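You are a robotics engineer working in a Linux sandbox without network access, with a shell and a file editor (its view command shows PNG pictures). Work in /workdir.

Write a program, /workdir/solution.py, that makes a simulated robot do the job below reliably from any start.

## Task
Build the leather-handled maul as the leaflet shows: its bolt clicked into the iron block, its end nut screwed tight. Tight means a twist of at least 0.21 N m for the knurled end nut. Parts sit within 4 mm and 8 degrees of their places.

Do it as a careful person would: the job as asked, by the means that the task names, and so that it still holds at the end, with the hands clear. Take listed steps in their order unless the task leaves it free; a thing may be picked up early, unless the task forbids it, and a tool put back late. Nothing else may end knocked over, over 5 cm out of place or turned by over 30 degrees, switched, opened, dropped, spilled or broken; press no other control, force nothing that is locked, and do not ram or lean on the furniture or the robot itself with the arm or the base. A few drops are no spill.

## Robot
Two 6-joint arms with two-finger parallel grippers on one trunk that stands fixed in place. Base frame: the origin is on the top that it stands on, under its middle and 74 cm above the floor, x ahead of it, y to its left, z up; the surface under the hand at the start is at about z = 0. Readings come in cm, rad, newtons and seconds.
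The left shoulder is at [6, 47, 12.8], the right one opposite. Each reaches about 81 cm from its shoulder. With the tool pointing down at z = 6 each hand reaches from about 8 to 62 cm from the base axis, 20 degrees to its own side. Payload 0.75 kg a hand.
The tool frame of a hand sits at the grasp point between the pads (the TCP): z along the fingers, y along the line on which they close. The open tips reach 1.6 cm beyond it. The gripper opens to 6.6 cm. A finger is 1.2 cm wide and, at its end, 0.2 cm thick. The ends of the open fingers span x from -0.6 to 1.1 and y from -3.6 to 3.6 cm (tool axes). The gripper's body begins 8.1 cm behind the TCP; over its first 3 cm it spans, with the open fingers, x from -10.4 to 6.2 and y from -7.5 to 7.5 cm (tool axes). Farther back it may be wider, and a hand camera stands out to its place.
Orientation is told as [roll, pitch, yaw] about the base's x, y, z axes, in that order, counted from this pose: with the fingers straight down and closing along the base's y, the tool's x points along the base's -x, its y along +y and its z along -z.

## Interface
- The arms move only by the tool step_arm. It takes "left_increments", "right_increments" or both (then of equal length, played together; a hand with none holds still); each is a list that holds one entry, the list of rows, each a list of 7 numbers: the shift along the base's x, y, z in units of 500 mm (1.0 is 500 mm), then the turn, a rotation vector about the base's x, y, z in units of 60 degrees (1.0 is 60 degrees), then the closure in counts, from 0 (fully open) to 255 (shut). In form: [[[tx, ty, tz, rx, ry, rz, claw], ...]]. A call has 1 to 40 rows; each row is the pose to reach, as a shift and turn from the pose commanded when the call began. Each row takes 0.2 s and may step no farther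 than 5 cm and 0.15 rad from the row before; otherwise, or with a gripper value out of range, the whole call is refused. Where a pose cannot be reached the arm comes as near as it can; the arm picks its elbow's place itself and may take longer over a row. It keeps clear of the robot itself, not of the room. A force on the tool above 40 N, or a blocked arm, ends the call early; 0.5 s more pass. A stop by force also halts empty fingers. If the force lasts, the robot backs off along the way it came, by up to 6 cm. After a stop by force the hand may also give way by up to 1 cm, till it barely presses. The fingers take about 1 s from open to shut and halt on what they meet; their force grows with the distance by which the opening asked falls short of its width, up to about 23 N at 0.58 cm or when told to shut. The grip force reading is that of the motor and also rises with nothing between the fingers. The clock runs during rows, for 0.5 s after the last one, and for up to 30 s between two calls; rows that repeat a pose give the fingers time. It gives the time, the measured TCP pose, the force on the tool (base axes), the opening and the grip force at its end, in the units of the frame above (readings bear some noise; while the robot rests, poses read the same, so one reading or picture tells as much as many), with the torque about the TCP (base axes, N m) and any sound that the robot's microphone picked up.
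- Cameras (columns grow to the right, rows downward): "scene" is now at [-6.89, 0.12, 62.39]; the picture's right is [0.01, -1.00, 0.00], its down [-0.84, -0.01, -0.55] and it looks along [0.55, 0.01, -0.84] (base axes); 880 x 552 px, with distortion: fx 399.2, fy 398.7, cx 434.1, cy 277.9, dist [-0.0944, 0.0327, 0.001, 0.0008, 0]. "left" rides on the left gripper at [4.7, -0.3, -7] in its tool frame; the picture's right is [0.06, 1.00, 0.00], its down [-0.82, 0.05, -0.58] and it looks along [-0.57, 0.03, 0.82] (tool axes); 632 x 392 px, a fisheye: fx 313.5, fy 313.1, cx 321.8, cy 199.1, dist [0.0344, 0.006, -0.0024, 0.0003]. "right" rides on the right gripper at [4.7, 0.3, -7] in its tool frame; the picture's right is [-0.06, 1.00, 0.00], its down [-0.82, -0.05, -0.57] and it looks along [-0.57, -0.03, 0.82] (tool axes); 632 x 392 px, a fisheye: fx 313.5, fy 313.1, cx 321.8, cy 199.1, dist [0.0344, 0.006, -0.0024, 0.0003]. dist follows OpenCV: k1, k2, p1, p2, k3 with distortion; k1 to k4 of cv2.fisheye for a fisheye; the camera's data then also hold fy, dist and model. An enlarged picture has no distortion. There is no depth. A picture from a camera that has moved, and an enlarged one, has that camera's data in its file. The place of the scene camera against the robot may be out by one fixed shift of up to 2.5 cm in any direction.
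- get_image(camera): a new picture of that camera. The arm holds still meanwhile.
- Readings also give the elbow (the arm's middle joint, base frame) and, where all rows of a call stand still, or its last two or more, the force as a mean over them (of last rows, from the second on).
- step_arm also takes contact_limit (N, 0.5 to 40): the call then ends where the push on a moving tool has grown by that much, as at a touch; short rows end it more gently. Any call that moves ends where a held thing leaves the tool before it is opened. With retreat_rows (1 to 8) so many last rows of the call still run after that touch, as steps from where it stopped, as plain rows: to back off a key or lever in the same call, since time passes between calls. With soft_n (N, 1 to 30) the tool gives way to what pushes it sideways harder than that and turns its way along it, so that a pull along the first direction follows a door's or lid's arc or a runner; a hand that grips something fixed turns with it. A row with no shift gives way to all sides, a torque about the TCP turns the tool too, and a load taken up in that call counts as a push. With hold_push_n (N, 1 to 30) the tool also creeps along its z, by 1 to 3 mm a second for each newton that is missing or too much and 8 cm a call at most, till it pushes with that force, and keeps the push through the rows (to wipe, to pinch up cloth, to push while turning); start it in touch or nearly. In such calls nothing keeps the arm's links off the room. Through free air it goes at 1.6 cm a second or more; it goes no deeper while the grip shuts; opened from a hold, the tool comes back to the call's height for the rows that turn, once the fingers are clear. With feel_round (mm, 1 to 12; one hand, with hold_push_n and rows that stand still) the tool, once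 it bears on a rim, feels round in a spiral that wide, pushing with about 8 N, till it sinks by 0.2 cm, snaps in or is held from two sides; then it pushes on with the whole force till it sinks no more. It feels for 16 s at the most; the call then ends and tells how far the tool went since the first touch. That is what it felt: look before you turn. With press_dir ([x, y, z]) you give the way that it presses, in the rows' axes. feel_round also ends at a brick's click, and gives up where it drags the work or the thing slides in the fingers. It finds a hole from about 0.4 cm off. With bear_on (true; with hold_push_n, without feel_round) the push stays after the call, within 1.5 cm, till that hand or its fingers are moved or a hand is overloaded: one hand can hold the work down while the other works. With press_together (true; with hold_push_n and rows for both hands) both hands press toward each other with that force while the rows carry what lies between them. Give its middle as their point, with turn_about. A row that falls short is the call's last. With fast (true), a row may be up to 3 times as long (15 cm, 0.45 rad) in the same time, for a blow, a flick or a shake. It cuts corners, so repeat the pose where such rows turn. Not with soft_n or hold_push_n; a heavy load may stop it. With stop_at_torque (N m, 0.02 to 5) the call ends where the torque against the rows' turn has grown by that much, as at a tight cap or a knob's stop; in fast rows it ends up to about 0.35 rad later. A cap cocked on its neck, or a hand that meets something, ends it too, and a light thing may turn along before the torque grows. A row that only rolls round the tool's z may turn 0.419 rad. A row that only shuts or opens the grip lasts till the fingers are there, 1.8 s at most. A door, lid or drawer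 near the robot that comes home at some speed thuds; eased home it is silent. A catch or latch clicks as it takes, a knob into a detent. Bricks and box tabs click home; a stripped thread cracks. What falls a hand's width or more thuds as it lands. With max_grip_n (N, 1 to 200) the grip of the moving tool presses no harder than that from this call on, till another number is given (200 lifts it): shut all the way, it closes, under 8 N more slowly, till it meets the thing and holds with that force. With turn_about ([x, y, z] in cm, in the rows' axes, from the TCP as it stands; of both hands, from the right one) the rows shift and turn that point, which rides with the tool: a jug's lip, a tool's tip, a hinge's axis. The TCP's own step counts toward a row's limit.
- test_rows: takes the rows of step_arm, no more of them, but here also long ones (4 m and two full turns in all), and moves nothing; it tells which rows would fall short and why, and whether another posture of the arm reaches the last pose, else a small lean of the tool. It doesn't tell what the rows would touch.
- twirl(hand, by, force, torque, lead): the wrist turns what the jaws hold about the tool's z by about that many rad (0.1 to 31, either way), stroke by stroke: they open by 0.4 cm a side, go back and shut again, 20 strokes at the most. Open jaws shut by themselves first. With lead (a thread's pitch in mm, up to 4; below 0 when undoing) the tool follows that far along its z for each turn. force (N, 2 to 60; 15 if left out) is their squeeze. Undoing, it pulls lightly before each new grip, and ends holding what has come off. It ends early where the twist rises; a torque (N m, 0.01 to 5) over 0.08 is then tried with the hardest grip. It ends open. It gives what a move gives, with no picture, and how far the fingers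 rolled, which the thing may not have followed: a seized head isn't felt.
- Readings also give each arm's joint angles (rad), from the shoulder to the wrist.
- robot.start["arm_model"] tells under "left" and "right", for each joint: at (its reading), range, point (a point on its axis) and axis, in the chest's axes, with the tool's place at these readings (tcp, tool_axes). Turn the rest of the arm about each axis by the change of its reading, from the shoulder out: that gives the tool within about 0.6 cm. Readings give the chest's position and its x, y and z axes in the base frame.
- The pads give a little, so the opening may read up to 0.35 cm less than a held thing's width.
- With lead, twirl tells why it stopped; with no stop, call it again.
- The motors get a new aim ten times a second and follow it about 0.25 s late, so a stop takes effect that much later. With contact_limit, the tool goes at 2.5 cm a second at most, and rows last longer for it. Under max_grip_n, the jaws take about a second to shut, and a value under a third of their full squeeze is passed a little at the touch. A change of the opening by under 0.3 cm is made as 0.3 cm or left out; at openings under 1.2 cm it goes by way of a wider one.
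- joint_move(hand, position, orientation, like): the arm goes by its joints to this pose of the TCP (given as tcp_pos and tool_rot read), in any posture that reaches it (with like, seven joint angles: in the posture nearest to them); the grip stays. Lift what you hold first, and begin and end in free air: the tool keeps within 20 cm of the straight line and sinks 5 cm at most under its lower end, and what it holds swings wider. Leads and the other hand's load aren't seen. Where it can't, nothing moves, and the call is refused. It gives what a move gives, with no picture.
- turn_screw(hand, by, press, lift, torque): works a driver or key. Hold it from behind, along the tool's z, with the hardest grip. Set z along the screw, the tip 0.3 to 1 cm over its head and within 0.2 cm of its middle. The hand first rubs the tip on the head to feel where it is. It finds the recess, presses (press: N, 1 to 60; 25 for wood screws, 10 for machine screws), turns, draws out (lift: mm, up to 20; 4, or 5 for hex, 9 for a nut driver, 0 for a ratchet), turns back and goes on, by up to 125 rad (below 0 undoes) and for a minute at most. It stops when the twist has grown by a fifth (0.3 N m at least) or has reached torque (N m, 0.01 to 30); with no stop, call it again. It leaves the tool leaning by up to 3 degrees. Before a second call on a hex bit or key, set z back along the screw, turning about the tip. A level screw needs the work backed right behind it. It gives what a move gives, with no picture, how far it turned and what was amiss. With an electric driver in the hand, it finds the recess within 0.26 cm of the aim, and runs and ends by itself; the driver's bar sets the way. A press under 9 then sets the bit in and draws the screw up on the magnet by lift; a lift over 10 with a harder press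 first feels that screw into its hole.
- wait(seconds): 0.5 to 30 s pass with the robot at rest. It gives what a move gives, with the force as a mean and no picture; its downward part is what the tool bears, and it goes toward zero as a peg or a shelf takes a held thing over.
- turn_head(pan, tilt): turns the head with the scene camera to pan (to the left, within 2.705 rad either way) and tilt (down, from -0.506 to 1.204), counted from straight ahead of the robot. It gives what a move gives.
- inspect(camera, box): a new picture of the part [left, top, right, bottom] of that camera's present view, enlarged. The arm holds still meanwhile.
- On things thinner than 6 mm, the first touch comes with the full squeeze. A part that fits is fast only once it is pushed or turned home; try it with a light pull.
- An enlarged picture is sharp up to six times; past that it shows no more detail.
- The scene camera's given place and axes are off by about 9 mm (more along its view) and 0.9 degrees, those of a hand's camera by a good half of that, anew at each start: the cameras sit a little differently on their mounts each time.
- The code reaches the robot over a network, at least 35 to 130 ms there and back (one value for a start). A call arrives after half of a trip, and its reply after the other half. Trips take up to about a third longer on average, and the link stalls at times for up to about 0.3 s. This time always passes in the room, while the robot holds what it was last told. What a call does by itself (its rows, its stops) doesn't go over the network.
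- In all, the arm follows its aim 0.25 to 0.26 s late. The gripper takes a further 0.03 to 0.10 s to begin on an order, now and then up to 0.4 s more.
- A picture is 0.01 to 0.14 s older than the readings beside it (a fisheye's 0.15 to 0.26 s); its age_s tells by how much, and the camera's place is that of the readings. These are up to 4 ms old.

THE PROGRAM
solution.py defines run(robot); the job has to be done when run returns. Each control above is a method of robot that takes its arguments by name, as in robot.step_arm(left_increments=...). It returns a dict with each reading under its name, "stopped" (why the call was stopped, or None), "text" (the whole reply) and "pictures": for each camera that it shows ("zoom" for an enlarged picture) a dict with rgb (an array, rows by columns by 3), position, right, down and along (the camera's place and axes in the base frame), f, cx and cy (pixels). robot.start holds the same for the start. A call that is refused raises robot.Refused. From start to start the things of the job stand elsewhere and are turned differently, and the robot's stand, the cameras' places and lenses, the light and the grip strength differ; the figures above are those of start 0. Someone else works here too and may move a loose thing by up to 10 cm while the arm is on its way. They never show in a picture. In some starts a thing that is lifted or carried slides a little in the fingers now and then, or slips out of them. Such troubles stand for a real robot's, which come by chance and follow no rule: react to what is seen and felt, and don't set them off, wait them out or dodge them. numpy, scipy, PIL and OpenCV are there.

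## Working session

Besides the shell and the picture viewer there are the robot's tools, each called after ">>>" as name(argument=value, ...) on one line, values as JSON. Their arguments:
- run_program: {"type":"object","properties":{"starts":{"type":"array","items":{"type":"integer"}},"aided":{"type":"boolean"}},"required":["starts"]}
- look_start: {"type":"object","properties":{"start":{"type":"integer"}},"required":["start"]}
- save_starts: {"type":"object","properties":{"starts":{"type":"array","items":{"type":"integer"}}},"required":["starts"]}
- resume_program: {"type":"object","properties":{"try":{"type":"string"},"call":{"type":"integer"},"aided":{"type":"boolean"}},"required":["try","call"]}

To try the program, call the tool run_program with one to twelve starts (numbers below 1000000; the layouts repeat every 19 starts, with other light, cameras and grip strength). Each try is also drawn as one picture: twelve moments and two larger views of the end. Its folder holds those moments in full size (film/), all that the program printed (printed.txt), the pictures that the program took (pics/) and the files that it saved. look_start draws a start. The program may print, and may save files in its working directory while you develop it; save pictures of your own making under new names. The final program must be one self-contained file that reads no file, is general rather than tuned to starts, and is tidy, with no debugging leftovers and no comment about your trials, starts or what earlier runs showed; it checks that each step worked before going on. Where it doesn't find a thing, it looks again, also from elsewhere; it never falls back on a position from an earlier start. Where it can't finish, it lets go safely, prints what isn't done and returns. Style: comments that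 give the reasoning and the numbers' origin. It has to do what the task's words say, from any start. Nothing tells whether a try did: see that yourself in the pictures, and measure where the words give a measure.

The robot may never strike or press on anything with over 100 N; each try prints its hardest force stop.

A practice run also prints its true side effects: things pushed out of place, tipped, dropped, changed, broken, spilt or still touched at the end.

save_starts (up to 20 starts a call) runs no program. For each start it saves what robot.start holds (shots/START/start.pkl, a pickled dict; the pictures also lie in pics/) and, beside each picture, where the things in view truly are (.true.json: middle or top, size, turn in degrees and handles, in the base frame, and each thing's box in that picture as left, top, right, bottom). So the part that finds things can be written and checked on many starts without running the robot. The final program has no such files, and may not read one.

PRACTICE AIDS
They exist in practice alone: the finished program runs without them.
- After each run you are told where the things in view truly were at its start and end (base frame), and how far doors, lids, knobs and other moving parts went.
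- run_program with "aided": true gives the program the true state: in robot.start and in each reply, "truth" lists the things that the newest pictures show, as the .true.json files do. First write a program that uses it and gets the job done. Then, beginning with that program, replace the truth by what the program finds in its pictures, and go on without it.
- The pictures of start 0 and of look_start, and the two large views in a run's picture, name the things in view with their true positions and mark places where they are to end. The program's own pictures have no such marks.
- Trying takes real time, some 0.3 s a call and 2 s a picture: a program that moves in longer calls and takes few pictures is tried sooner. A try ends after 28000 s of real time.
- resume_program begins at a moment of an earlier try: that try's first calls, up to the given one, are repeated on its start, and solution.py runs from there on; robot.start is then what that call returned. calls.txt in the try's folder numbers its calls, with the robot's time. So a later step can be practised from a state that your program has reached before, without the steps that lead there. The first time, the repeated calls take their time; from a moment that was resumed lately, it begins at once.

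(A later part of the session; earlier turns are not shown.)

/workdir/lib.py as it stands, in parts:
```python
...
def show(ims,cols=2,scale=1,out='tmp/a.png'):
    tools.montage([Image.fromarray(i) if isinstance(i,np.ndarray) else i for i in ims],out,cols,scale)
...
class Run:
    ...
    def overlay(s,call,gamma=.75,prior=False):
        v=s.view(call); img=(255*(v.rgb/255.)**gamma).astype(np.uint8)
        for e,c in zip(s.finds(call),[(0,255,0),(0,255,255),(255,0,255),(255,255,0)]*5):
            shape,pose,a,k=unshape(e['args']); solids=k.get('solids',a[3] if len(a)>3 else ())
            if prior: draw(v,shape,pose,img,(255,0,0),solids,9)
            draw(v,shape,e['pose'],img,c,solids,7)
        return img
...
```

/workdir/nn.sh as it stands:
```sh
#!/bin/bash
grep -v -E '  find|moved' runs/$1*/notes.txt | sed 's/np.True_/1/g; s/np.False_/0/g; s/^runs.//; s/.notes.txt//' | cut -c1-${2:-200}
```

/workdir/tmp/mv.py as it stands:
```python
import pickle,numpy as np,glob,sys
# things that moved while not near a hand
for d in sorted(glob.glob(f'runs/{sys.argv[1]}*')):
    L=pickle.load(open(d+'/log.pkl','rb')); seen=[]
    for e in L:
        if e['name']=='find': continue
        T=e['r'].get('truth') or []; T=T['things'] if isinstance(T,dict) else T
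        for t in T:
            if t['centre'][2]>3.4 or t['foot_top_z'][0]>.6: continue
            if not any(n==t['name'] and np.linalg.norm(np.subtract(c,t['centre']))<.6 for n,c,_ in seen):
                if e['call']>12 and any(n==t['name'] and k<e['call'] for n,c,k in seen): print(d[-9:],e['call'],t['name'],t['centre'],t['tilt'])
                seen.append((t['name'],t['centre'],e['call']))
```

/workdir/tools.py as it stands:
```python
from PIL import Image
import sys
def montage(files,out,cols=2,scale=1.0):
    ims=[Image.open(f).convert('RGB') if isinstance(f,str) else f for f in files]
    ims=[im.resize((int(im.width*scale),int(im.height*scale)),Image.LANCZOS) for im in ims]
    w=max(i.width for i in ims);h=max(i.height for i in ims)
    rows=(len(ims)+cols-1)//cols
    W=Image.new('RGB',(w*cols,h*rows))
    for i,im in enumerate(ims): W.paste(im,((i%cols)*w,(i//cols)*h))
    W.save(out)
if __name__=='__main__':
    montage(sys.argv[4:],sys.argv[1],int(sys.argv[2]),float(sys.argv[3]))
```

>>> run_program(starts=[20,21,22,23,25,27,29,30,36,38], aided=true)

```text
start 20: the program ran to its end; ended at 883 s after 462 calls; force stops 0; side effects: none; picture: runs/023_start20/film.png
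truly, at the start (base frame, cm): iron block middle [38.6, -7.1, 1.8], turned -109.0 degrees; nylon maul head middle [35.1, 11.0, 3.2], turned -90.0 degrees; brass end plate middle [25.8, 25.5, 0.9], turned -90.0 degrees; brass end plate middle [25.8, 17.5, 0.9], turned -90.0 degrees; silver ferrule middle [25.8, 10.0, 1.2], turned -90.0 degrees; steel core weight middle [35.3, 18.0, 3.1], turned -90.0 degrees; tan leather grip ring middle [33.9, -21.5, 1.2], turned -90.0 degrees; black leather grip ring middle [25.4, -21.6, 1.2], turned -90.0 degrees; black leather grip ring middle [34.0, -35.5, 1.2], turned -90.0 degrees; red leather grip ring middle [33.9, -28.5, 1.2], turned -90.0 degrees; tan leather grip ring middle [25.4, -28.6, 1.2], turned -90.0 degrees; brass pommel middle [10.1, -32.5, 0.7], turned -36.0 degrees; long hex bolt middle [35.3, 25.5, 10.6], turned -90.0 degrees; knurled end nut middle [30.0, -42.0, 1.4], turned -90.0 degrees; head parts tray middle [30.3, 18.0, 0.9], turned -90.0 degrees; grip parts tray middle [29.4, -31.6, 0.7], turned -90.0 degrees
truly, at the end (base frame, cm): iron block middle [37.7, -7.2, 1.8], turned -100.0 degrees; nylon maul head middle [37.7, -7.2, 7.3], turned -95.0 degrees; brass end plate middle [37.7, -7.2, 4.1], turned -40.0 degrees; brass end plate middle [37.7, -7.2, 10.6], turned -91.0 degrees; silver ferrule middle [37.7, -7.1, 11.7], turned -103.0 degrees; steel core weight middle [37.6, -7.2, 7.2], turned -41.0 degrees; tan leather grip ring middle [37.7, -7.1, 13.3], turned -37.0 degrees; black leather grip ring middle [37.6, -7.2, 18.1], turned -67.0 degrees; black leather grip ring middle [37.7, -7.2, 14.9], turned -153.0 degrees; red leather grip ring middle [37.6, -7.2, 16.5], turned -151.0 degrees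; tan leather grip ring middle [37.6, -7.2, 19.7], turned -91.0 degrees; brass pommel middle [37.6, -7.2, 21.1], turned 55.0 degrees; long hex bolt middle [37.7, -7.2, 12.4], turned -100.0 degrees; knurled end nut middle [37.7, -7.2, 22.7], turned -116.0 degrees; grip parts tray middle [29.4, -31.6, 0.7], turned -90.0 degrees; head parts tray middle [30.3, 18.0, 0.9], turned -90.0 degrees

start 21: the program ran to its end; ended at 622 s after 334 calls; force stops 0; side effects: none; picture: runs/023_start21/film.png
truly, at the start (base frame, cm): iron block middle [36.3, 1.4, 1.8], turned -89.0 degrees; nylon maul head middle [35.1, 16.0, 3.2], turned -90.0 degrees; brass end plate middle [25.8, 30.5, 0.9], turned -90.0 degrees; brass end plate middle [25.8, 22.5, 0.9], turned -90.0 degrees; silver ferrule middle [25.8, 15.0, 1.2], turned -90.0 degrees; steel core weight middle [35.3, 23.0, 3.1], turned -90.0 degrees; tan leather grip ring middle [34.8, -16.5, 1.2], turned -90.0 degrees; black leather grip ring middle [26.3, -16.5, 1.2], turned -90.0 degrees; black leather grip ring middle [34.8, -30.5, 1.2], turned -90.0 degrees; red leather grip ring middle [34.8, -23.5, 1.2], turned -90.0 degrees; tan leather grip ring middle [26.3, -23.5, 1.2], turned -90.0 degrees; brass pommel middle [13.3, -34.3, 0.7], turned -6.0 degrees; long hex bolt middle [35.3, 30.5, 10.6], turned -90.0 degrees; knurled end nut middle [30.8, -37.0, 1.4], turned -90.0 degrees; head parts tray middle [30.3, 23.0, 0.9], turned -90.0 degrees; grip parts tray middle [30.3, -26.5, 0.7], turned -90.0 degrees
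truly, at the end (base frame, cm): iron block middle [36.3, 1.4, 1.8], turned -89.0 degrees; nylon maul head middle [36.3, 1.4, 7.3], turned -101.0 degrees; brass end plate middle [36.3, 1.3, 4.1], turned -18.0 degrees; brass end plate middle [36.2, 1.4, 10.6], turned -37.0 degrees; silver ferrule middle [36.2, 1.4, 11.8], turned -104.0 degrees; steel core weight middle [36.2, 1.4, 7.2], turned -47.0 degrees; tan leather grip ring middle [36.3, 1.4, 19.7], turned -61.0 degrees; black leather grip ring middle [36.3, 1.4, 18.1], turned -71.0 degrees; black leather grip ring middle [36.3, 1.4, 14.9], turned 2.0 degrees; red leather grip ring middle [36.3, 1.4, 16.5], turned -144.0 degrees; tan leather grip ring middle [36.3, 1.4, 13.3], turned -139.0 degrees; brass pommel middle [13.3, -34.3, 0.7], turned -6.0 degrees; long hex bolt middle [36.3, 1.4, 12.4], turned -88.0 degrees; knurled end nut middle [30.8, -37.0, 1.4], turned -90.0 degrees; grip parts tray middle [30.3, -26.5, 0.7], turned -90.0 degrees; leaflet middle [56.9, -1.9, 13.3], turned -93.0 degrees
Trouble: no pommel stands within reach.
Trouble: no pommel stands within reach.
Trouble: no pommel stands within reach.
Trouble: no pommel stands within reach.
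Trouble: no pommel stands within reach.
Trouble: no pommel stands within reach.
ds within reach' % kind.name)
<run_path>.Trouble: no pommel stands within reach

start 22: the program ran to its end; ended at 893 s after 488 calls; force stops 0; side effects: none; picture: runs/023_start22/film.png
truly, at the start (base frame, cm): iron block middle [25.8, 4.4, 1.8], turned 18.0 degrees; nylon maul head middle [25.1, 21.0, 3.2], turned -90.0 degrees; brass end plate middle [15.8, 35.5, 0.9], turned -90.0 degrees; brass end plate middle [15.8, 27.5, 0.9], turned -90.0 degrees; silver ferrule middle [15.8, 20.0, 1.2], turned -90.0 degrees; steel core weight middle [25.3, 28.0, 3.1], turned -90.0 degrees; tan leather grip ring middle [24.8, -11.5, 1.2], turned -90.0 degrees; black leather grip ring middle [16.3, -11.5, 1.2], turned -90.0 degrees; black leather grip ring middle [24.8, -25.5, 1.2], turned -90.0 degrees; red leather grip ring middle [24.8, -18.5, 1.2], turned -90.0 degrees; tan leather grip ring middle [16.3, -18.5, 1.2], turned -90.0 degrees; brass pommel middle [5.9, -26.4, 0.7], turned 68.0 degrees; long hex bolt middle [25.3, 35.5, 10.6], turned -90.0 degrees; knurled end nut middle [20.8, -32.0, 1.4], turned -90.0 degrees; leaflet middle [47.3, 14.1, 13.3], turned -83.0 degrees; grip parts tray middle [20.3, -21.5, 0.7], turned -90.0 degrees
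truly, at the end (base frame, cm): iron block middle [24.8, 4.1, 1.8], turned 27.0 degrees; nylon maul head middle [24.7, 4.2, 7.3], turned -98.0 degrees; brass end plate middle [24.8, 4.1, 10.6], turned 79.0 degrees; brass end plate middle [24.8, 4.1, 4.1], turned 169.0 degrees; silver ferrule middle [24.7, 4.1, 11.7], turned -99.0 degrees; steel core weight middle [24.7, 4.2, 7.2], turned -17.0 degrees; tan leather grip ring middle [24.8, 4.2, 19.7], turned -75.0 degrees; black leather grip ring middle [24.8, 4.2, 14.9], turned -82.0 degrees; black leather grip ring middle [24.8, 4.2, 18.1], turned -31.0 degrees; red leather grip ring middle [24.8, 4.2, 16.5], turned -69.0 degrees; tan leather grip ring middle [24.8, 4.2, 13.3], turned -75.0 degrees; brass pommel middle [24.8, 4.1, 21.1], turned 108.0 degrees; long hex bolt middle [24.8, 4.1, 12.4], turned 27.0 degrees; knurled end nut middle [24.8, 4.1, 22.7], turned 47.0 degrees; head parts tray middle [20.3, 28.0, 0.9], turned -90.0 degrees; grip parts tray middle [20.3, -21.5, 0.7], turned -90.0 degrees

start 23: the program ran to its end; ended at 692 s after 428 calls; force stops 0; side effects: none; picture: runs/023_start23/film.png
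truly, at the start (base frame, cm): iron block middle [24.2, -8.3, 1.8], turned -89.0 degrees; nylon maul head middle [30.1, 11.0, 3.2], turned -90.0 degrees; brass end plate middle [20.8, 25.5, 0.9], turned -90.0 degrees; brass end plate middle [20.8, 17.5, 0.9], turned -90.0 degrees; silver ferrule middle [20.8, 10.0, 1.2], turned -90.0 degrees; steel core weight middle [30.3, 18.0, 3.1], turned -90.0 degrees; tan leather grip ring middle [29.8, -21.5, 1.2], turned -90.0 degrees; black leather grip ring middle [21.3, -21.5, 1.2], turned -90.0 degrees; black leather grip ring middle [29.8, -35.5, 1.2], turned -90.0 degrees; red leather grip ring middle [29.8, -28.5, 1.2], turned -90.0 degrees; tan leather grip ring middle [21.3, -28.5, 1.2], turned -90.0 degrees; brass pommel middle [21.3, -36.0, 1.1], turned -90.0 degrees; long hex bolt middle [30.3, 25.5, 10.6], turned -90.0 degrees; knurled end nut middle [25.8, -42.0, 1.4], turned -90.0 degrees; leaflet middle [53.6, 5.0, 13.3], turned -92.0 degrees; head parts tray middle [25.3, 18.0, 0.9], turned -90.0 degrees
truly, at the end (base frame, cm): iron block middle [23.2, -9.1, 1.8], turned -73.0 degrees; nylon maul head middle [23.3, -9.3, 7.3], turned -91.0 degrees; brass end plate middle [23.2, -9.2, 4.1], turned -4.0 degrees; brass end plate middle [23.3, -9.1, 10.6], turned -84.0 degrees; silver ferrule middle [23.2, -9.2, 11.8], turned -95.0 degrees; steel core weight middle [23.2, -9.2, 7.2], turned -97.0 degrees; tan leather grip ring middle [23.2, -9.1, 13.3], turned -40.0 degrees; black leather grip ring middle [23.3, -9.2, 18.1], turned -36.0 degrees; black leather grip ring middle [23.3, -9.2, 14.9], turned 27.0 degrees; red leather grip ring middle [23.3, -9.2, 16.5], turned -18.0 degrees; tan leather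 grip ring middle [23.2, -9.2, 19.7], turned -13.0 degrees; brass pommel middle [23.3, -9.2, 21.1], turned 31.0 degrees; long hex bolt middle [23.2, -9.1, 12.4], turned -13.0 degrees; knurled end nut middle [23.2, -9.1, 23.4], turned -66.0 degrees; head parts tray middle [25.3, 17.9, 0.9], turned -90.0 degrees; grip parts tray middle [25.3, -31.5, 0.7], turned -90.0 degrees
Trouble: the ferrule and its place are not both to be seen.
Trouble: the nut is not to be seen on the bolt.
Trouble: the nut is not to be seen on the bolt.
Trouble: the nut is not to be seen on the bolt.
Trouble: the nut is not to be seen on the bolt.
Trouble: the nut is not to be seen on the bolt.
Trouble: the nut is not to be seen on the bolt.
be seen on the bolt')
<run_path>.Trouble: the nut is not to be seen on the bolt

start 25: the program ran to its end; ended at 381 s after 196 calls; force stops 0; side effects: none; picture: runs/023_start25/film.png
truly, at the start (base frame, cm): iron block middle [32.3, -10.6, 1.8], turned 8.0 degrees; nylon maul head middle [30.1, 6.0, 3.2], turned -90.0 degrees; brass end plate middle [20.8, 20.5, 0.9], turned -90.0 degrees; brass end plate middle [20.8, 12.5, 0.9], turned -90.0 degrees; silver ferrule middle [20.8, 5.0, 1.2], turned -90.0 degrees; steel core weight middle [30.3, 13.0, 3.1], turned -90.0 degrees; tan leather grip ring middle [29.8, -26.5, 1.2], turned -90.0 degrees; black leather grip ring middle [21.3, -26.5, 1.2], turned -90.0 degrees; black leather grip ring middle [29.8, -40.5, 1.2], turned -90.0 degrees; red leather grip ring middle [29.8, -33.5, 1.2], turned -90.0 degrees; tan leather grip ring middle [21.3, -33.5, 1.2], turned -90.0 degrees; brass pommel middle [21.3, -41.0, 1.1], turned -90.0 degrees; long hex bolt middle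 [30.3, 20.5, 10.6], turned -90.0 degrees; knurled end nut middle [25.8, -47.0, 1.4], turned -90.0 degrees; head parts tray middle [25.3, 13.0, 0.9], turned -90.0 degrees; leaflet middle [53.2, -5.5, 13.3], turned -94.0 degrees
truly, at the end (base frame, cm): iron block middle [32.3, -10.6, 1.8], turned 8.0 degrees; nylon maul head middle [30.1, 5.7, 3.2], turned -94.0 degrees; brass end plate middle [32.3, -10.6, 4.1], turned -95.0 degrees; brass end plate middle [20.8, 12.5, 0.9], turned -90.0 degrees; silver ferrule middle [20.8, 5.0, 1.2], turned -90.0 degrees; steel core weight middle [32.7, 9.2, 2.3], turned -132.0 degrees; tan leather grip ring middle [29.8, -26.5, 1.2], turned -90.0 degrees; black leather grip ring middle [21.3, -26.5, 1.2], turned -90.0 degrees; black leather grip ring middle [29.8, -40.5, 1.2], turned -90.0 degrees; red leather grip ring middle [29.8, -33.5, 1.2], turned -90.0 degrees; tan leather grip ring middle [21.3, -33.5, 1.2], turned -90.0 degrees; brass pommel middle [21.3, -41.0, 1.1], turned -90.0 degrees; long hex bolt middle [32.3, -10.6, 12.4], turned -112.0 degrees; knurled end nut middle [25.8, -47.0, 1.4], turned -90.0 degrees; grip parts tray middle [25.3, -36.5, 0.7], turned -90.0 degrees; head parts tray middle [25.3, 13.0, 0.9], turned -90.0 degrees
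Trouble: the core weight slipped out of the fingers.
Trouble: no core weight stands within reach.
Trouble: no core weight stands within reach.
Trouble: no core weight stands within reach.
Trouble: no core weight stands within reach.
Trouble: no core weight stands within reach.
thin reach' % kind.name)
<run_path>.Trouble: no core weight stands within reach

start 27: the program ran to its end; ended at 594 s after 387 calls; force stops 0; side effects: maul ferrule is still touched; picture: runs/023_start27/film.png
truly, at the start (base frame, cm): iron block middle [28.2, 0.9, 1.8], turned 102.0 degrees; nylon maul head middle [25.1, 16.0, 3.2], turned -90.0 degrees; brass end plate middle [15.8, 30.5, 0.9], turned -90.0 degrees; brass end plate middle [15.8, 22.5, 0.9], turned -90.0 degrees; silver ferrule middle [15.8, 15.0, 1.2], turned -90.0 degrees; steel core weight middle [25.3, 23.0, 3.1], turned -90.0 degrees; tan leather grip ring middle [24.8, -16.5, 1.2], turned -90.0 degrees; black leather grip ring middle [16.3, -16.5, 1.2], turned -90.0 degrees; black leather grip ring middle [24.8, -30.5, 1.2], turned -90.0 degrees; red leather grip ring middle [24.8, -23.5, 1.2], turned -90.0 degrees; tan leather grip ring middle [16.3, -23.5, 1.2], turned -90.0 degrees; brass pommel middle [-0.2, -29.8, 0.7], turned -127.0 degrees; long hex bolt middle [25.3, 30.5, 10.6], turned -90.0 degrees; knurled end nut middle [20.8, -37.0, 1.4], turned -90.0 degrees; leaflet middle [50.0, -14.1, 13.3], turned -91.0 degrees; head parts tray middle [20.3, 23.0, 0.9], turned -90.0 degrees
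truly, at the end (base frame, cm): iron block middle [18.3, 1.0, 1.8], turned 103.0 degrees; nylon maul head middle [18.3, 1.0, 7.3], turned -107.0 degrees; brass end plate middle [18.3, 1.0, 10.6], turned 179.0 degrees; brass end plate middle [18.3, 1.0, 4.1], turned -32.0 degrees; silver ferrule middle [18.9, 0.8, 24.5], turned -109.0 degrees; steel core weight middle [18.3, 1.0, 7.2], turned -64.0 degrees; tan leather grip ring middle [24.8, -16.5, 1.2], turned -90.0 degrees; black leather grip ring middle [16.3, -16.5, 1.2], turned -90.0 degrees; black leather grip ring middle [24.8, -30.5, 1.2], turned -90.0 degrees; red leather grip ring middle [24.8, -23.5, 1.2], turned -90.0 degrees; tan leather grip ring middle [16.3, -23.5, 1.2], turned -90.0 degrees; brass pommel middle [-0.2, -29.8, 0.7], turned -127.0 degrees; long hex bolt middle [18.3, 1.0, 12.4], turned -138.0 degrees; knurled end nut middle [20.8, -37.0, 1.4], turned -90.0 degrees; grip parts tray middle [20.3, -26.5, 0.7], turned -90.0 degrees; head parts tray middle [20.3, 23.0, 0.9], turned -90.0 degrees
Trouble: the right hand does not find the block.
Trouble: the ferrule and its place are not both to be seen.
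Trouble: the ferrule and its place are not both to be seen.
Trouble: the ferrule and its place are not both to be seen.
Trouble: the ferrule and its place are not both to be seen.
Trouble: the ferrule and its place are not both to be seen.
Trouble: the ferrule and its place are not both to be seen.
ind.name)
<run_path>.Trouble: the ferrule and its place are not both to be seen

start 29: the program ran to its end; ended at 961 s after 513 calls; force stops 0; side effects: none; picture: runs/023_start29/film.png
truly, at the start (base frame, cm): iron block middle [36.0, 1.4, 1.8], turned -89.0 degrees; nylon maul head middle [40.4, 16.1, 3.2], turned -90.0 degrees; brass end plate middle [31.2, 30.6, 0.9], turned -90.0 degrees; brass end plate middle [31.1, 22.6, 0.9], turned -90.0 degrees; silver ferrule middle [31.1, 15.1, 1.2], turned -90.0 degrees; steel core weight middle [40.6, 23.1, 3.1], turned -90.0 degrees; tan leather grip ring middle [39.7, -17.4, 1.2], turned -94.0 degrees; black leather grip ring middle [31.2, -16.8, 1.2], turned -94.0 degrees; black leather grip ring middle [38.7, -31.4, 1.2], turned -94.0 degrees; red leather grip ring middle [39.2, -24.4, 1.2], turned -94.0 degrees; tan leather grip ring middle [30.7, -23.8, 1.2], turned -94.0 degrees; brass pommel middle [30.2, -31.3, 1.1], turned -94.0 degrees; long hex bolt middle [40.7, 30.6, 10.6], turned -90.0 degrees; knurled end nut middle [34.3, -37.6, 1.4], turned -94.0 degrees; head parts tray middle [35.6, 23.1, 0.9], turned -90.0 degrees; grip parts tray middle [34.5, -27.1, 0.7], turned -94.0 degrees
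truly, at the end (base frame, cm): iron block middle [36.0, 1.4, 1.8], turned -89.0 degrees; nylon maul head middle [36.1, 1.2, 7.3], turned -54.0 degrees; brass end plate middle [36.0, 1.3, 4.1], turned -65.0 degrees; brass end plate middle [36.0, 1.3, 10.5], turned -39.0 degrees; silver ferrule middle [36.0, 1.3, 11.7], turned -123.0 degrees; steel core weight middle [36.1, 1.3, 7.2], turned -53.0 degrees; tan leather grip ring middle [36.0, 1.4, 19.7], turned -80.0 degrees; black leather grip ring middle [36.1, 1.4, 18.1], turned -92.0 degrees; black leather grip ring middle [36.0, 1.3, 14.9], turned -153.0 degrees; red leather grip ring middle [36.1, 1.4, 16.5], turned -88.0 degrees; tan leather grip ring middle [36.0, 1.3, 13.3], turned -77.0 degrees; brass pommel middle [36.0, 1.4, 21.1], turned -96.0 degrees; long hex bolt middle [36.0, 1.4, 12.4], turned -30.0 degrees; knurled end nut middle [36.0, 1.4, 22.7], turned -101.0 degrees; grip parts tray middle [34.5, -27.1, 0.7], turned -94.0 degrees; head parts tray middle [35.6, 23.1, 0.9], turned -90.0 degrees
Trouble: the end nut slipped out of the fingers.

start 30: the program ran to its end; ended at 980 s after 521 calls; force stops 0; side effects: none; picture: runs/023_start30/film.png
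truly, at the start (base frame, cm): iron block middle [33.3, -6.0, 1.8], turned 142.0 degrees; nylon maul head middle [35.1, 11.0, 3.2], turned -90.0 degrees; brass end plate middle [25.8, 25.5, 0.9], turned -90.0 degrees; brass end plate middle [25.8, 17.5, 0.9], turned -90.0 degrees; silver ferrule middle [25.8, 10.0, 1.2], turned -90.0 degrees; steel core weight middle [35.3, 18.0, 3.1], turned -90.0 degrees; tan leather grip ring middle [34.8, -21.5, 1.2], turned -90.0 degrees; black leather grip ring middle [26.3, -21.5, 1.2], turned -90.0 degrees; black leather grip ring middle [34.8, -35.5, 1.2], turned -90.0 degrees; red leather grip ring middle [34.8, -28.5, 1.2], turned -90.0 degrees; tan leather grip ring middle [26.3, -28.5, 1.2], turned -90.0 degrees; brass pommel middle [12.6, -34.1, 0.7], turned 35.0 degrees; long hex bolt middle [35.3, 25.5, 10.6], turned -90.0 degrees; knurled end nut middle [30.8, -42.0, 1.4], turned -90.0 degrees; grip parts tray middle [30.3, -31.5, 0.7], turned -90.0 degrees; head parts tray middle [30.3, 18.0, 0.9], turned -90.0 degrees
truly, at the end (base frame, cm): iron block middle [32.1, -6.1, 1.8], turned 154.0 degrees; nylon maul head middle [32.1, -6.3, 7.3], turned -99.0 degrees; brass end plate middle [32.1, -6.1, 4.1], turned -44.0 degrees; brass end plate middle [32.1, -6.2, 10.5], turned -35.0 degrees; silver ferrule middle [32.1, -6.2, 11.7], turned -105.0 degrees; steel core weight middle [32.1, -6.2, 7.2], turned -43.0 degrees; tan leather grip ring middle [32.1, -6.2, 19.7], turned -67.0 degrees; black leather grip ring middle [32.1, -6.2, 18.1], turned -77.0 degrees; black leather grip ring middle [32.1, -6.1, 14.9], turned -143.0 degrees; red leather grip ring middle [32.2, -6.1, 16.5], turned -144.0 degrees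; tan leather grip ring middle [32.1, -6.1, 13.3], turned -59.0 degrees; brass pommel middle [32.2, -6.1, 21.1], turned 82.0 degrees; long hex bolt middle [32.1, -6.1, 12.4], turned -86.0 degrees; knurled end nut middle [32.1, -6.1, 22.7], turned -98.0 degrees; grip parts tray middle [30.3, -31.5, 0.7], turned -90.0 degrees; head parts tray middle [30.3, 18.0, 0.9], turned -90.0 degrees
Trouble: the pommel is not where it was.

start 36: the program ran to its end; ended at 948 s after 499 calls; force stops 0; side effects: none; picture: runs/023_start36/film.png
truly, at the start (base frame, cm): iron block middle [25.1, 0.1, 1.8], turned -144.0 degrees; nylon maul head middle [25.1, 16.0, 3.2], turned -90.0 degrees; brass end plate middle [15.8, 30.5, 0.9], turned -90.0 degrees; brass end plate middle [15.8, 22.5, 0.9], turned -90.0 degrees; silver ferrule middle [15.8, 15.0, 1.2], turned -90.0 degrees; steel core weight middle [25.3, 23.0, 3.1], turned -90.0 degrees; tan leather grip ring middle [25.6, -17.3, 1.2], turned -94.0 degrees; black leather grip ring middle [17.1, -16.7, 1.2], turned -94.0 degrees; black leather grip ring middle [24.6, -31.3, 1.2], turned -94.0 degrees; red leather grip ring middle [25.1, -24.3, 1.2], turned -94.0 degrees; tan leather grip ring middle [16.6, -23.7, 1.2], turned -94.0 degrees; brass pommel middle [1.5, -32.6, 0.7], turned 25.0 degrees; long hex bolt middle [25.3, 30.5, 10.6], turned -90.0 degrees; knurled end nut middle [20.2, -37.5, 1.4], turned -94.0 degrees; leaflet middle [45.5, 6.3, 13.3], turned -89.0 degrees; head parts tray middle [20.3, 23.0, 0.9], turned -90.0 degrees
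truly, at the end (base frame, cm): iron block middle [25.1, 0.1, 1.8], turned -145.0 degrees; nylon maul head middle [25.1, 0.2, 7.3], turned -107.0 degrees; brass end plate middle [25.1, 0.1, 10.5], turned 163.0 degrees; brass end plate middle [25.1, 0.2, 4.1], turned 153.0 degrees; silver ferrule middle [25.2, 0.1, 11.7], turned -111.0 degrees; steel core weight middle [25.0, 0.2, 7.2], turned -54.0 degrees; tan leather grip ring middle [25.1, 0.1, 13.3], turned -33.0 degrees; black leather grip ring middle [25.0, 0.2, 14.9], turned -10.0 degrees; black leather grip ring middle [25.1, 0.2, 18.1], turned -34.0 degrees; red leather grip ring middle [25.1, 0.2, 16.5], turned -27.0 degrees; tan leather grip ring middle [25.1, 0.2, 19.7], turned -80.0 degrees; brass pommel middle [25.1, 0.1, 21.1], turned 86.0 degrees; long hex bolt middle [25.1, 0.1, 12.4], turned -145.0 degrees; knurled end nut middle [25.1, 0.1, 22.7], turned 92.0 degrees; grip parts tray middle [20.4, -27.0, 0.7], turned -94.0 degrees; head parts tray middle [20.3, 23.0, 0.9], turned -90.0 degrees

start 38: the program ran to its end; ended at 662 s after 395 calls; force stops 0; side effects: none; picture: runs/023_start38/film.png
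truly, at the start (base frame, cm): iron block middle [37.7, -1.3, 1.8], turned 153.0 degrees; nylon maul head middle [35.6, 14.7, 3.2], turned -91.0 degrees; brass end plate middle [26.5, 29.3, 0.9], turned -91.0 degrees; brass end plate middle [26.4, 21.3, 0.9], turned -91.0 degrees; silver ferrule middle [26.3, 13.8, 1.2], turned -91.0 degrees; steel core weight middle [35.9, 21.7, 3.1], turned -91.0 degrees; tan leather grip ring middle [34.8, -16.5, 1.2], turned -90.0 degrees; black leather grip ring middle [26.3, -16.5, 1.2], turned -90.0 degrees; black leather grip ring middle [34.8, -30.5, 1.2], turned -90.0 degrees; red leather grip ring middle [34.8, -23.5, 1.2], turned -90.0 degrees; tan leather grip ring middle [26.3, -23.5, 1.2], turned -90.0 degrees; brass pommel middle [26.3, -31.0, 1.1], turned -90.0 degrees; long hex bolt middle [36.0, 29.2, 10.6], turned -91.0 degrees; knurled end nut middle [30.8, -37.0, 1.4], turned -90.0 degrees; head parts tray middle [30.9, 21.8, 0.9], turned -91.0 degrees; grip parts tray middle [30.3, -26.5, 0.7], turned -90.0 degrees
truly, at the end (base frame, cm): iron block middle [36.4, -1.3, 1.8], turned 167.0 degrees; nylon maul head middle [36.4, -1.3, 7.3], turned -88.0 degrees; brass end plate middle [36.4, -1.3, 4.1], turned -27.0 degrees; brass end plate middle [36.3, -1.3, 10.6], turned -7.0 degrees; silver ferrule middle [36.4, -1.3, 11.8], turned -90.0 degrees; steel core weight middle [36.4, -1.3, 7.2], turned -30.0 degrees; tan leather grip ring middle [36.4, -1.2, 19.7], turned -60.0 degrees; black leather grip ring middle [36.4, -1.3, 18.1], turned -65.0 degrees; black leather grip ring middle [36.3, -1.2, 14.9], turned -131.0 degrees; red leather grip ring middle [36.4, -1.2, 16.5], turned -41.0 degrees;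 tan leather grip ring middle [36.4, -1.3, 13.3], turned 25.0 degrees; brass pommel middle [36.4, -1.3, 21.1], turned -33.0 degrees; long hex bolt middle [36.4, -1.3, 12.4], turned -73.0 degrees; knurled end nut middle [36.4, -1.3, 23.4], turned 127.0 degrees; leaflet middle [57.8, -4.4, 13.3], turned -90.0 degrees; head parts tray middle [30.9, 21.8, 0.9], turned -91.0 degrees
Trouble: the nut is not to be seen on the bolt.
Trouble: the nut is not to be seen on the bolt.
Trouble: the nut is not to be seen on the bolt.
Trouble: the nut is not to be seen on the bolt.
Trouble: the nut is not to be seen on the bolt.
Trouble: the nut is not to be seen on the bolt.
be seen on the bolt')
<run_path>.Trouble: the nut is not to be seen on the bolt
```

```bash
cd /workdir
cat > tmp/blk.py <<'EOF'
import pickle,numpy as np,glob,sys
L=pickle.load(open(glob.glob(f'runs/{sys.argv[1]}*')[0]+'/log.pkl','rb')); a,b=int(sys.argv[2]),int(sys.argv[3]); side=sys.argv[4]
for e in L:
    if e['name']=='find' or not a<=e['call']<=b: continue
    r=e['r']; T=r.get('truth') or []; T=T['things'] if isinstance(T,dict) else T
    s=' '.join(f"{t['name'].split()[-1]}{t['centre']}{t['yaw']:.0f}/{t['tilt']}" for t in T if any(n in t['name'] for n in sys.argv[5:]))
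    print(e['call'],e['name'][:4],r.get('time'),r.get(side+'_tcp_pos'),r.get(side+'_wrist_force'),r.get(side+'_finger_gap'),s)
EOF
grep -E "\] nut -?0" runs/023_start{20,22,23,29,30,36,38}/notes.txt | cut -c13-120; python3 tmp/blk.py 023_start38 336 347 right iron nut
```

```text
rt20/notes.txt:[336] nut 0.95 [([37.7, -7.2, 23.5], -142.0, 0, 22.5)]
rt20/notes.txt:[337] nut -0.95 [([37.7, -7.2, 23.4], 108.0, 0, 22.5)]
rt22/notes.txt:[356] nut 0.95 [([24.9, 4.1, 23.5], 15.0, 0, 22.5)]
rt22/notes.txt:[357] nut -0.95 [([24.9, 4.1, 23.4], -96.0, 0, 22.5)]
rt23/notes.txt:[396] nut 0.95 [([23.3, -9.1, 23.5], 41.0, 0, 22.5)]
rt23/notes.txt:[397] nut -0.95 [([23.2, -9.1, 23.4], -69.0, 0, 22.5)]
rt29/notes.txt:[382] nut 0.95 [([36.0, 1.4, 23.5], -103.0, 0, 22.5)]
rt29/notes.txt:[383] nut -0.95 [([36.0, 1.4, 23.4], 148.0, 0, 22.5)]
rt30/notes.txt:[386] nut 0.95 [([32.1, -6.1, 23.5], -118.0, 0, 22.5)]
rt30/notes.txt:[387] nut -0.95 [([32.1, -6.1, 23.4], 131.0, 0, 22.5)]
rt36/notes.txt:[368] nut 0.95 [([25.1, 0.1, 23.5], 67.0, 0, 22.5)]
rt36/notes.txt:[369] nut -0.95 [([25.1, 0.1, 23.4], -40.0, 0, 22.5)]
rt38/notes.txt:[363] nut 0.95 [([36.4, -1.3, 23.5], -124.0, 0, 22.5)]
rt38/notes.txt:[364] nut -0.95 [([36.4, -1.3, 23.4], 127.0, 0, 22.5)]
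336 step 534.2 [38.12, -1.72, 23.71] [-1.2, 2.0, 1.2] 3.84 block[37.7, -1.3, 1.8]153/0 nut[30.8, -37.1, 1.4]-90/0
337 insp None None None None block[37.7, -1.3, 1.8]153/0 nut[30.8, -37.1, 1.4]-90/0
338 insp None None None None block[37.7, -1.3, 1.8]153/0 nut[30.8, -37.1, 1.4]-90/0
339 step 536.4 [38.07, -1.72, 22.51] [2.7, 6.2, 1.9] 3.84 block[37.7, -1.3, 1.8]153/0 nut[30.8, -37.1, 1.4]-90/0
340 step 538.0 [38.09, -1.73, 22.54] [0.5, -0.1, 0.4] 5.84 block[37.7, -1.3, 1.8]153/0 nut[30.8, -37.1, 1.4]-90/0
341 step 539.8 [33.48, -4.22, 24.84] [3.1, 7.7, 0.4] 5.84 block[37.7, -1.3, 1.8]153/0 nut[30.8, -37.1, 1.4]-90/0
342 insp None None None None block[37.7, -1.3, 1.8]153/0 nut[30.8, -37.1, 1.4]-90/0
343 step 547.6 [29.02, -42.41, 6.89] [-0.1, -0.4, 2.2] 6.6 block[37.7, -1.3, 1.8]153/0 nut[30.8, -37.1, 1.4]-90/0
344 insp None None None None block[37.7, -1.3, 1.8]153/0 nut[30.8, -37.1, 1.4]-90/0
345 step 549.7 [30.08, -39.05, 4.77] [-0.1, -1.3, 2.4] 6.6 block[37.7, -1.3, 1.8]153/0 nut[30.8, -37.1, 1.4]-90/0
346 insp None None None None block[37.7, -1.3, 1.8]153/0 nut[30.8, -37.1, 1.4]-90/0
347 step 552.1 [30.52, -36.77, 2.55] [1.1, -0.2, 3.1] 4.72 block[37.7, -1.3, 1.8]153/0 nut[30.8, -37.1, 1.4]-90/0
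```

```bash
cd /workdir && for s in 20 22 29 36; do echo == $s; grep -E "stroke|steep" runs/023_start$s/notes.txt | sed 's/stroke off//; s/ \+/ /g; s/\.0\b//g' | awk '{a[NR]=$0} END{for(i=1;i<=NR;i++) if (i<3 || i>NR-7) print a[i]}' | cut -c1-140; done
```

```text
== 20
[340] steep right 4
[348] [-0.1 0.07 0.06] felt [0.05] [-1, 75, -99] 28.4
[408] [ 0.13 -0.01 0.03] felt [-0.01] [141, 75, -99] 28.1
[413] [0.03 0.09 0.04] felt [-0.] [34, 75, -99] 27.7
[418] [ 0.01 0.05 -0.01] felt [0.14] [-75, 73, -99] 27.6
[420] steep right 0
[435] [ 0.16 0.07 -0.42] felt [ 0.19 0.17 0.26 0.21 -0. 0.05 0.23 0.16] [-103, 65, -99] 28.4
[447] [-0.03 -0. -0.28] felt [ 0.15 -0.01 0.16 0.3 0.18 0.11 0.13 0.23] [-110, 60, -100] 27.8
[459] [ 0.06 0.07 -0.18] felt [ 0.29 0.21 0.1 0.15 0.22 0.14 -0.03 0.21] [-116, 55, -100] 28.5
== 22
[360] steep left 0
[368] [ 0.04 -0.02 -0.17] felt [-0.01] [156, 129, 28] 21.8
[428] [-0.02 -0.02 0.05] felt [0.] [-65, 129, 28] 21.6
[433] [-0.03 0. -0.06] felt [0.02] [-173, 129, 28] 21.7
[435] steep left 0
[449] [ 0.16 -0.1 -0.11] felt [ 0.01 0. -0.02 -0.02 -0. -0.01 -0.01 -0.02] [123, 128, 28] 22.3
[461] [-0.17 -0.03 0.02] felt [-0. 0.02 0.07 0. 0.09 0.16 0.15 0.22] [67, 121, 28] 21.5
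[473] [ 0.12 -0.1 -0.08] felt [0.18 0.35 0.15 0.13 0.01 0.24 0.2 0.15] [53, 113, 27] 22.6
[485] [ 0.11 -0.08 -0.04] felt [ 0.17 0.05 0.26 0.21 0.14 -0.01 0.27 0.16] [47, 108, 27] 21.8
== 29
[386] steep left 16
[394] [-0.11 0.11 0.25] felt [0.07] [39, -71, -89] 33.6
[460] [-0.18 0.04 0.22] felt [0.06] [60, -71, -89] 32.5
[465] [-0.08 0.04 0.17] felt [0.09] [-44, -73, -89] 33.4
[470] [-0.05 0.08 0.15] felt [0.27] [-80, -77, -89] 33.2
[472] steep left 12
[486] [ 0.11 -0.03 -0.06] felt [0.06 0.41 0.35 0.2 0.01 0.38 0.33 0.23] [-87, -84, -89] 32.8
[498] [-0.01 -0. -0. ] felt [0.26 0.06 0.41 0.38 0.25 0.01 0.44 0.34] [-94, -90, -89] 33.3
[510] [0.1 0.02 0.06] felt [0.37 0.26 0.05 0.43 0.35 0.18 0.06 0.41] [-100, -96, -89] 33.2
== 36
[372] steep left 0
[380] [-0.04 0.05 0. ] felt [0.03] [-148, 106, -144] 32.4
[445] [-0.11 0.08 0.12] felt [0.] [-8, 106, -144] 33
[450] [-0.03 -0.11 -0.25] felt [-0.02] [-115, 106, -144] 33.2
[455] [-0.02 -0.07 -0.17] felt [0.17] [135, 105, -144] 32.9
[457] steep left 0
[472] [ 0.12 -0.04 -0.43] felt [ 0.23 0.26 0.37 0.26 0.18 -0.08 0.38 0.29] [104, 96, -144] 33.1
[484] [-0.02 -0.04 -0.22] felt [ 0.23 0.14 -0.08 0.28 0.24 0.14 -0.05 0.43] [98, 91, -145] 33.1
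[496] [ 0.06 -0.08 -0.17] felt [ 0.31 0.2 0.12 -0.04 0.38 0.19 0.13 0.04] [92, 86, -145] 32.8
```

```bash
cd /workdir && python3 tmp/blk.py 023_start38 358 367 right iron nut | grep step; awk -F'[][]' '$2>=358 && $2<=367' runs/023_start38/notes.txt | grep -v "  find" | cut -c1-190; python3 tmp/blk.py 023_start22 353 358 right iron nut | grep step;  awk -F'[][]' '$2>=354 && $2<=358' runs/023_start22/notes.txt | grep -v "  find" | cut -c1-190; awk -F'[][]' '$2>=367 && $2<=370' runs/023_start36/notes.txt | grep -v "  find" | cut -c1-190
```

```text
360 step 574.0 [38.24, -1.65, 24.41] [-1.1, 0.0, 9.8] 2.76 block[37.7, -1.3, 1.8]153/0 nut[37.7, -1.2, 23.5]-140/0
363 step 579.7 [36.17, -0.41, 24.2] [-8.2, -1.4, 0.4] 2.4 block[36.4, -1.3, 1.8]167/0 nut[36.4, -1.3, 23.5]-124/0
364 step 585.9 [38.08, -1.66, 24.66] [-1.7, -7.6, 1.5] 2.4 block[36.4, -1.3, 1.8]167/0 nut[36.4, -1.3, 23.4]127/0
365 step 587.1 [38.12, -1.63, 24.62] [-1.8, -1.1, 1.6] 2.4 block[36.4, -1.3, 1.8]167/0 nut[36.4, -1.3, 23.4]127/0
366 step 589.1 [38.12, -1.64, 24.63] [0.4, 0.0, 0.2] 4.72 block[36.4, -1.3, 1.8]167/0 nut[36.4, -1.3, 23.4]127/0
367 step 590.9 [33.25, -1.4, 26.36] [3.2, 8.9, 1.1] 4.72 block[36.4, -1.3, 1.8]167/0 nut[36.4, -1.3, 23.4]127/0
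[359] sight [0.56 0.55 0.62 0.67] rel [0.05 0.02 0.48] lean [-0.1 -0.1] yaw 4.4 hand [ 1.28 -0.01  1.56] post [37.88 -0.66 22.58]
[360]     moved r miss [  1.46  -1.54 -11.51  -1.6    7.72  -4.83] way [ 1.  1.  1. -1. -1.  1.] [0.01 0.05 0.5 ] F [-1.1  0.   9.8]
[362] sight [0.56 0.54 0.62 0.69] rel [-0.    0.   -0.15] lean [0.5 0.3] yaw 5.3 hand [1.33 0.03 1.51] post [37.83 -0.61 22.64]
[363]     moved r miss [38.77 -0.7   2.48  1.91  2.03 19.07] way [-1.  1. -1.  1.  1. -1.] [-1.9   1.17 -0.03] F [-8.2 -1.4  0.4]
[363] nut 0.95 [([36.4, -1.3, 23.5], -124.0, 0, 22.5)]
[364]     moved r miss [-0.08 -3.78  5.73  4.66 -2.95  6.96] way [ 1.  1. -1. -1.  1.  1.] [-0.09 -0.03 -0.05] F [-1.7 -7.6  1.5]
[364] nut -0.95 [([36.4, -1.3, 23.4], 127.0, 0, 22.5)]
[365]     moved r miss [  0.08   5.2  -10.14   7.28  11.93  -5.08] way [-1.  1. -1.  1.  1. -1.] [-0.08 -0.01 -0.07] F [-1.8 -1.1  1.6]
[367]     moved r miss [ 8.39  9.24 -4.03  1.76  3.96  1.36] way [ 1. -1.  1. -1.  1.  1.] [-0.38  0.32 -0.38] F [3.2 8.9 1.1]
[367] CHECKPOINT left00 robot t 590.9 real 1633.73
[367] steep right 28.0
353 step 576.0 [24.87, 5.58, 24.8] [-1.7, -0.4, 8.6] 2.76 block[25.8, 4.4, 1.8]18/0 nut[25.9, 4.4, 23.5]2/0
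356 step 582.0 [23.71, 5.69, 23.36] [-8.0, -1.6, 1.0] 2.41 block[24.9, 4.1, 1.8]28/0 nut[24.9, 4.1, 23.5]15/0
357 step 588.1 [25.11, 5.6, 24.94] [0.9, -5.3, -1.1] 2.41 block[24.9, 4.1, 1.8]28/0 nut[24.9, 4.1, 23.4]-96/0
358 step 589.3 [25.11, 5.62, 24.93] [0.9, 10.5, 0.1] 2.41 block[24.9, 4.1, 1.8]28/0 nut[24.9, 4.1, 23.4]-95/0
[355] sight [0.55 0.55 0.64 0.61] rel [ 0.07 -0.02 -0.15] lean [-0.3 -0.9] yaw -3.1 hand [1.47 0.04 1.45] post [25.    4.78 22.62]
[356]     moved r miss [ 33.46 -10.16  10.95   9.   -11.62   7.37] way [-1.  1. -1.  1.  1. -1.] [-1.83  0.62  0.33] F [-8.  -1.6  1. ]
[356] nut 0.95 [([24.9, 4.1, 23.5], 15.0, 0, 22.5)]
[357]     moved r miss [-3.85 -1.45  1.45  4.5  -3.81 12.19] way [ 1.  1. -1. -1.  1.  1.] [ 0.13 -0.03 -0.02] F [ 0.9 -5.3 -1.1]
[357] nut -0.95 [([24.9, 4.1, 23.4], -96.0, 0, 22.5)]
[358]     moved r miss [-1.66  0.49 -0.82  0.38  0.15 -0.34] way [-1. -1.  1.  1. -1. -1.] [ 0.08 -0.02 -0.  ] F [ 0.9 10.5  0.1]
[367] sight [0.6  0.59 0.65 0.71] rel [ 0.03  0.01 -0.15] lean [0.4 0.5] yaw -25.3 hand [ 1.26 -0.    1.76] post [24.81  0.06 22.58]
[368]     moved r miss [-3.29 -5.1   9.13 -1.86 -1.18 15.28] way [-1.  1. -1.  1.  1. -1.] [ 0.07 -0.22 -0.09] F [-4.6 -4.5 -1. ]
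[368] nut 0.95 [([25.1, 0.1, 23.5], 67.0, 0, 22.5)]
[369]     moved r miss [ 3.07 -3.5   4.85  5.19  0.86  7.2 ] way [ 1.  1. -1. -1.  1.  1.] [-0.22 -0.08 -0.07] F [-0.6 -5.8 -1.4]
[369] nut -0.95 [([25.1, 0.1, 23.4], -40.0, 0, 22.5)]
[370]     moved r miss [ 1.9  -2.71  3.43  9.48  1.26  5.38] way [-1.  1. -1.  1.  1. -1.] [-0.22 -0.07 -0.12] F [-0.1 -5.8 -4.9]
```

```bash
cd /workdir && grep -v -E "  find|moved|socket|CHECK" runs/023_start27/notes.txt | awk -F'[][]' '$2<62' | cut -c1-150 | grep -E "see iron|TROU|offsets"; grep -E "sight|TROU|in hand" runs/023_start27/notes.txt | awk '/TROUBLE the ferrule/{n++} n<1{b[NR%6]=$0} n==1&&!d{for(i=1;i<=6;i++)print b[(NR+i-1)%6]; d=1}' | cut -c1-170;  grep -B6 -A1 "TROUBLE the ferrule" runs/023_start23/notes.txt | grep -v moved| cut -c1-170; python3 tmp/mv.py 023 | grep -v -E "block|tray" | head -20
```

```text
[16] see iron block 0.77 [ 0.93 -0.27  0.09] z 0.09 lean 0.37
[18] see iron block 0.14 [1.92 0.6  3.75] z 3.75 lean 1.68
[20] see iron block 0.09 [-2.89  3.87 -2.01] z -2.01 lean 2.95
[22] see iron block 0.11 [-3.09 -2.17  3.08] z 3.08 lean 3.43
[24] see iron block 0.09 [3.16 0.44 3.14] z 3.14 lean 0.49
[26] see iron block 0.09 [-2.64  2.71 -0.2 ] z -0.2 lean 2.86
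[26] TROUBLE the right hand does not find the block
[39] see iron block 0.78 [ 0.78 -0.6   0.05] z 0.05 lean 0.16
[41] see iron block 0.78 [-0.26 -0.15 -0.26] z -0.24 lean 0.64
[43] see iron block 0.74 [-0.12 -0.09 -0.12] z -0.16 lean 0.24
[45] see iron block 0.76 [0.09 0.04 0.02] z -0.02 lean 0.06
[47] see iron block 0.74 [ 0.04 -0.01  0.05] z 0.03 lean 0.1
[47] offsets right [ 0.   -0.08 -0.   -0.66  0.62  1.77] [18.3   0.83  0.03]
[50] see iron block 0.78 [ 0.92  1.03 -0.64] z -0.62 lean 1.61
[52] see iron block 0.79 [-0.58 -0.48  0.27] z 0.27 lean 2.56
[54] see iron block 0.78 [0.01 0.01 0.01] z -0.01 lean 0.16
[56] see iron block 0.74 [-0.06 -0.25  0.13] z 0.12 lean 0.33
[58] see iron block 0.77 [-0.03  0.05 -0.04] z 0.01 lean 0.17
[58] offsets left [ 0.34 -0.56  0.14  1.51 -0.95 -4.83] [18.09  0.87  0.01]
[215] in hand 0.65 1 [ 0.   -0.01 -0.  ] [-0.06  0.03 -0.04]
[218] sight [0.66 0.55 0.36 0.58] rel [ 0.05 -0.13  1.29] lean [-0.2  0.5] yaw -28.5 hand [1.19 0.08 1.7 ] post [18.27  0.51 22.6 ]
[221] sight [0.65 0.58 0.3  0.55] rel [-0.09 -0.    0.51] lean [ 0.1 -0.1] yaw -28.6 hand [1.39 0.04 1.38] post [17.99  0.78 22.81]
[222] in hand 0.67 1 [-0.  0. -0.] [-0.01 -0.01 -0.04]
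[225] sight [0.69 0.5  0.39 0.58] rel [-0.06  0.1   1.63] lean [0.6 0.5] yaw -28.4 hand [1.27 0.07 1.67] post [18.25  0.76 22.45]
[228] sight [0.64 0.58 0.32 0.57] rel [-0.17 -0.19  0.23] lean [-0.2 -0.3] yaw -28.3 hand [1.39 0.04 1.38] post [17.97  0.78 22.73]
[192]   find 192 sup 0.65 d [ 0.08 -0.07 -0.06] [ 0.1  0.1 -0. ] t 0.15
[192]   find 192 sup 0.52 d [ 0.21 -0.06  0.12] [-0.3  0.1 -0. ] t 0.11
[193]   find 193 sup 0.32 d [-0.45 -0.67  0.01] [0.  0.1 0. ] t 0.17
[193]   find 193 sup 0.55 d [ 0.45  0.84 -0.04] [-0.3  0.4  0. ] t 0.14
[193] sight [0.65 0.52 0.32 0.55] rel [ 0.01 -0.06  0.14] lean [-0.1 -0.6] yaw -19.8 hand [1.29 0.03 1.64] post [23.65 -7.92 22.86]
[193] TROUBLE the ferrule and its place are not both to be seen
3_start25 87 steel core weight [32.7, 9.2, 2.3] 82
3_start30 333 brass pommel [14.6, -26.9, 0.7] 0
```

```bash
cd /workdir && python3 - <<'EOF'
from lib import *
r=Run('023_start27'); r2=Run('023_start23'); r3=Run('023_start25')
show([r.overlay(221),r.overlay(228),r2.overlay(193)],3,.7)
EOF
python3 tmp/blk.py 023_start25 78 90 left core | grep -v insp; python3 tmp/blk.py 023_start29 360 372 right nut | grep -v insp;  grep -E "TROU|see end nut|took end nut" runs/023_start29/notes.txt | cut -c1-130; grep "plan right pommel" runs/023_start{21,30,20}/notes.txt | head -5; grep survey runs/023_start21/notes.txt | tail -2 | cut -c1-200
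```

```text
78 step 141.6 [29.15, -6.42, 13.47] [2.7, -7.4, -2.0] 6.59 weight[30.3, 13.0, 3.1]-90/0
80 step 149.3 [29.19, 17.41, 7.53] [0.3, 1.0, 3.1] 6.59 weight[30.3, 13.0, 3.1]-90/0
82 step 151.4 [29.67, 15.08, 6.33] [-1.9, 2.3, 1.4] 6.59 weight[30.3, 13.0, 3.1]-90/0
84 step 154.0 [30.0, 12.54, 4.42] [-2.0, 2.4, 1.0] 4.9 weight[30.3, 13.0, 3.1]-90/0
85 step 155.4 [29.98, 12.5, 4.43] [-1.7, 2.6, 1.8] 3.02 weight[30.4, 13.0, 3.1]-90/0
86 step 158.4 [29.59, 12.92, 10.68] [1.3, -1.3, -5.6] 3.02 weight[30.2, 13.1, 9.9]-91/1
87 step 160.9 [30.06, 11.78, 21.08] [0.1, -0.6, 0.4] 0.0 weight[32.7, 9.2, 2.3]-132/82
88 step 162.5 [30.05, 11.74, 21.12] [1.0, 0.1, 0.4] 4.9 weight[32.7, 9.2, 2.3]-132/82
89 step 163.7 [30.1, 11.83, 21.0] [1.6, 0.1, -1.0] 6.59 weight[32.7, 9.2, 2.3]-132/82
90 step 165.5 [30.0, 17.52, 22.55] [4.2, -3.0, 0.1] 6.59 weight[32.7, 9.2, 2.3]-132/82
361 step 599.9 [33.24, -38.54, 4.9] [1.3, -1.1, 2.2] 6.6 nut[34.3, -37.7, 1.4]-88/0
363 step 602.2 [34.91, -37.17, 2.99] [-3.6, -1.2, 1.1] 4.69 nut[34.3, -37.7, 1.4]-88/0
364 step 603.6 [34.94, -37.14, 2.99] [-3.4, 0.3, 1.3] 2.76 nut[34.4, -37.7, 1.4]-89/0
365 step 606.6 [34.41, -37.33, 9.58] [0.0, -0.5, -3.7] 2.76 nut[34.3, -37.8, 8.4]-89/0
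366 step 612.8 [36.46, 0.42, 26.69] [-2.9, -7.5, -4.9] 2.76 nut[35.8, 1.4, 25.8]-106/1
370 step 618.2 [36.51, 0.42, 25.11] [0.3, 0.6, 1.2] 2.76 nut[35.9, 1.4, 24.2]-106/1
[342] see end nut 0.58 [ 0.35  0.43 -0.01] z -0.01 lean 0.52
[344] see end nut 0.45 [ 0.01  0.03 -0.11] z -0.13 lean 0.75
[346] took end nut [48.29 45.  ] miss [ 0.03  0.02 -0.08] gap 2.79 squeeze 33.0
[348] TROUBLE the end nut slipped out of the fingers
[360] see end nut 0.6 [-0.54  1.01 -0.05] z -0.05 lean 0.27
[362] see end nut 0.5 [ 0.03 -0.02  0.06] z 0.01 lean 0.53
[364] took end nut [46.46 45.  ] miss [ 0.05 -0.01  0.01] gap 2.76 squeeze 32.8
runs/023_start21/notes.txt:[292] plan right pommel inf -160.0 30.0
runs/023_start21/notes.txt:[300] plan right pommel inf -160.0 30.0
runs/023_start21/notes.txt:[308] plan right pommel inf -160.0 30.0
runs/023_start21/notes.txt:[316] plan right pommel inf -160.0 30.0
runs/023_start21/notes.txt:[324] plan right pommel inf -160.0 30.0
[323] survey [('end n', 0.74, [33.3, -39.4, 0.4]), ('pomme', 0.71, [14.8, -36.5, 0.0]), ('iron ', 0.63, [38.6, 1.3, 0.0])]
[331] survey [('pomme', 0.73, [14.9, -36.5, 0.0]), ('end n', 0.73, [33.3, -39.4, 0.4]), ('iron ', 0.63, [38.6, 1.3, 0.0])]
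```

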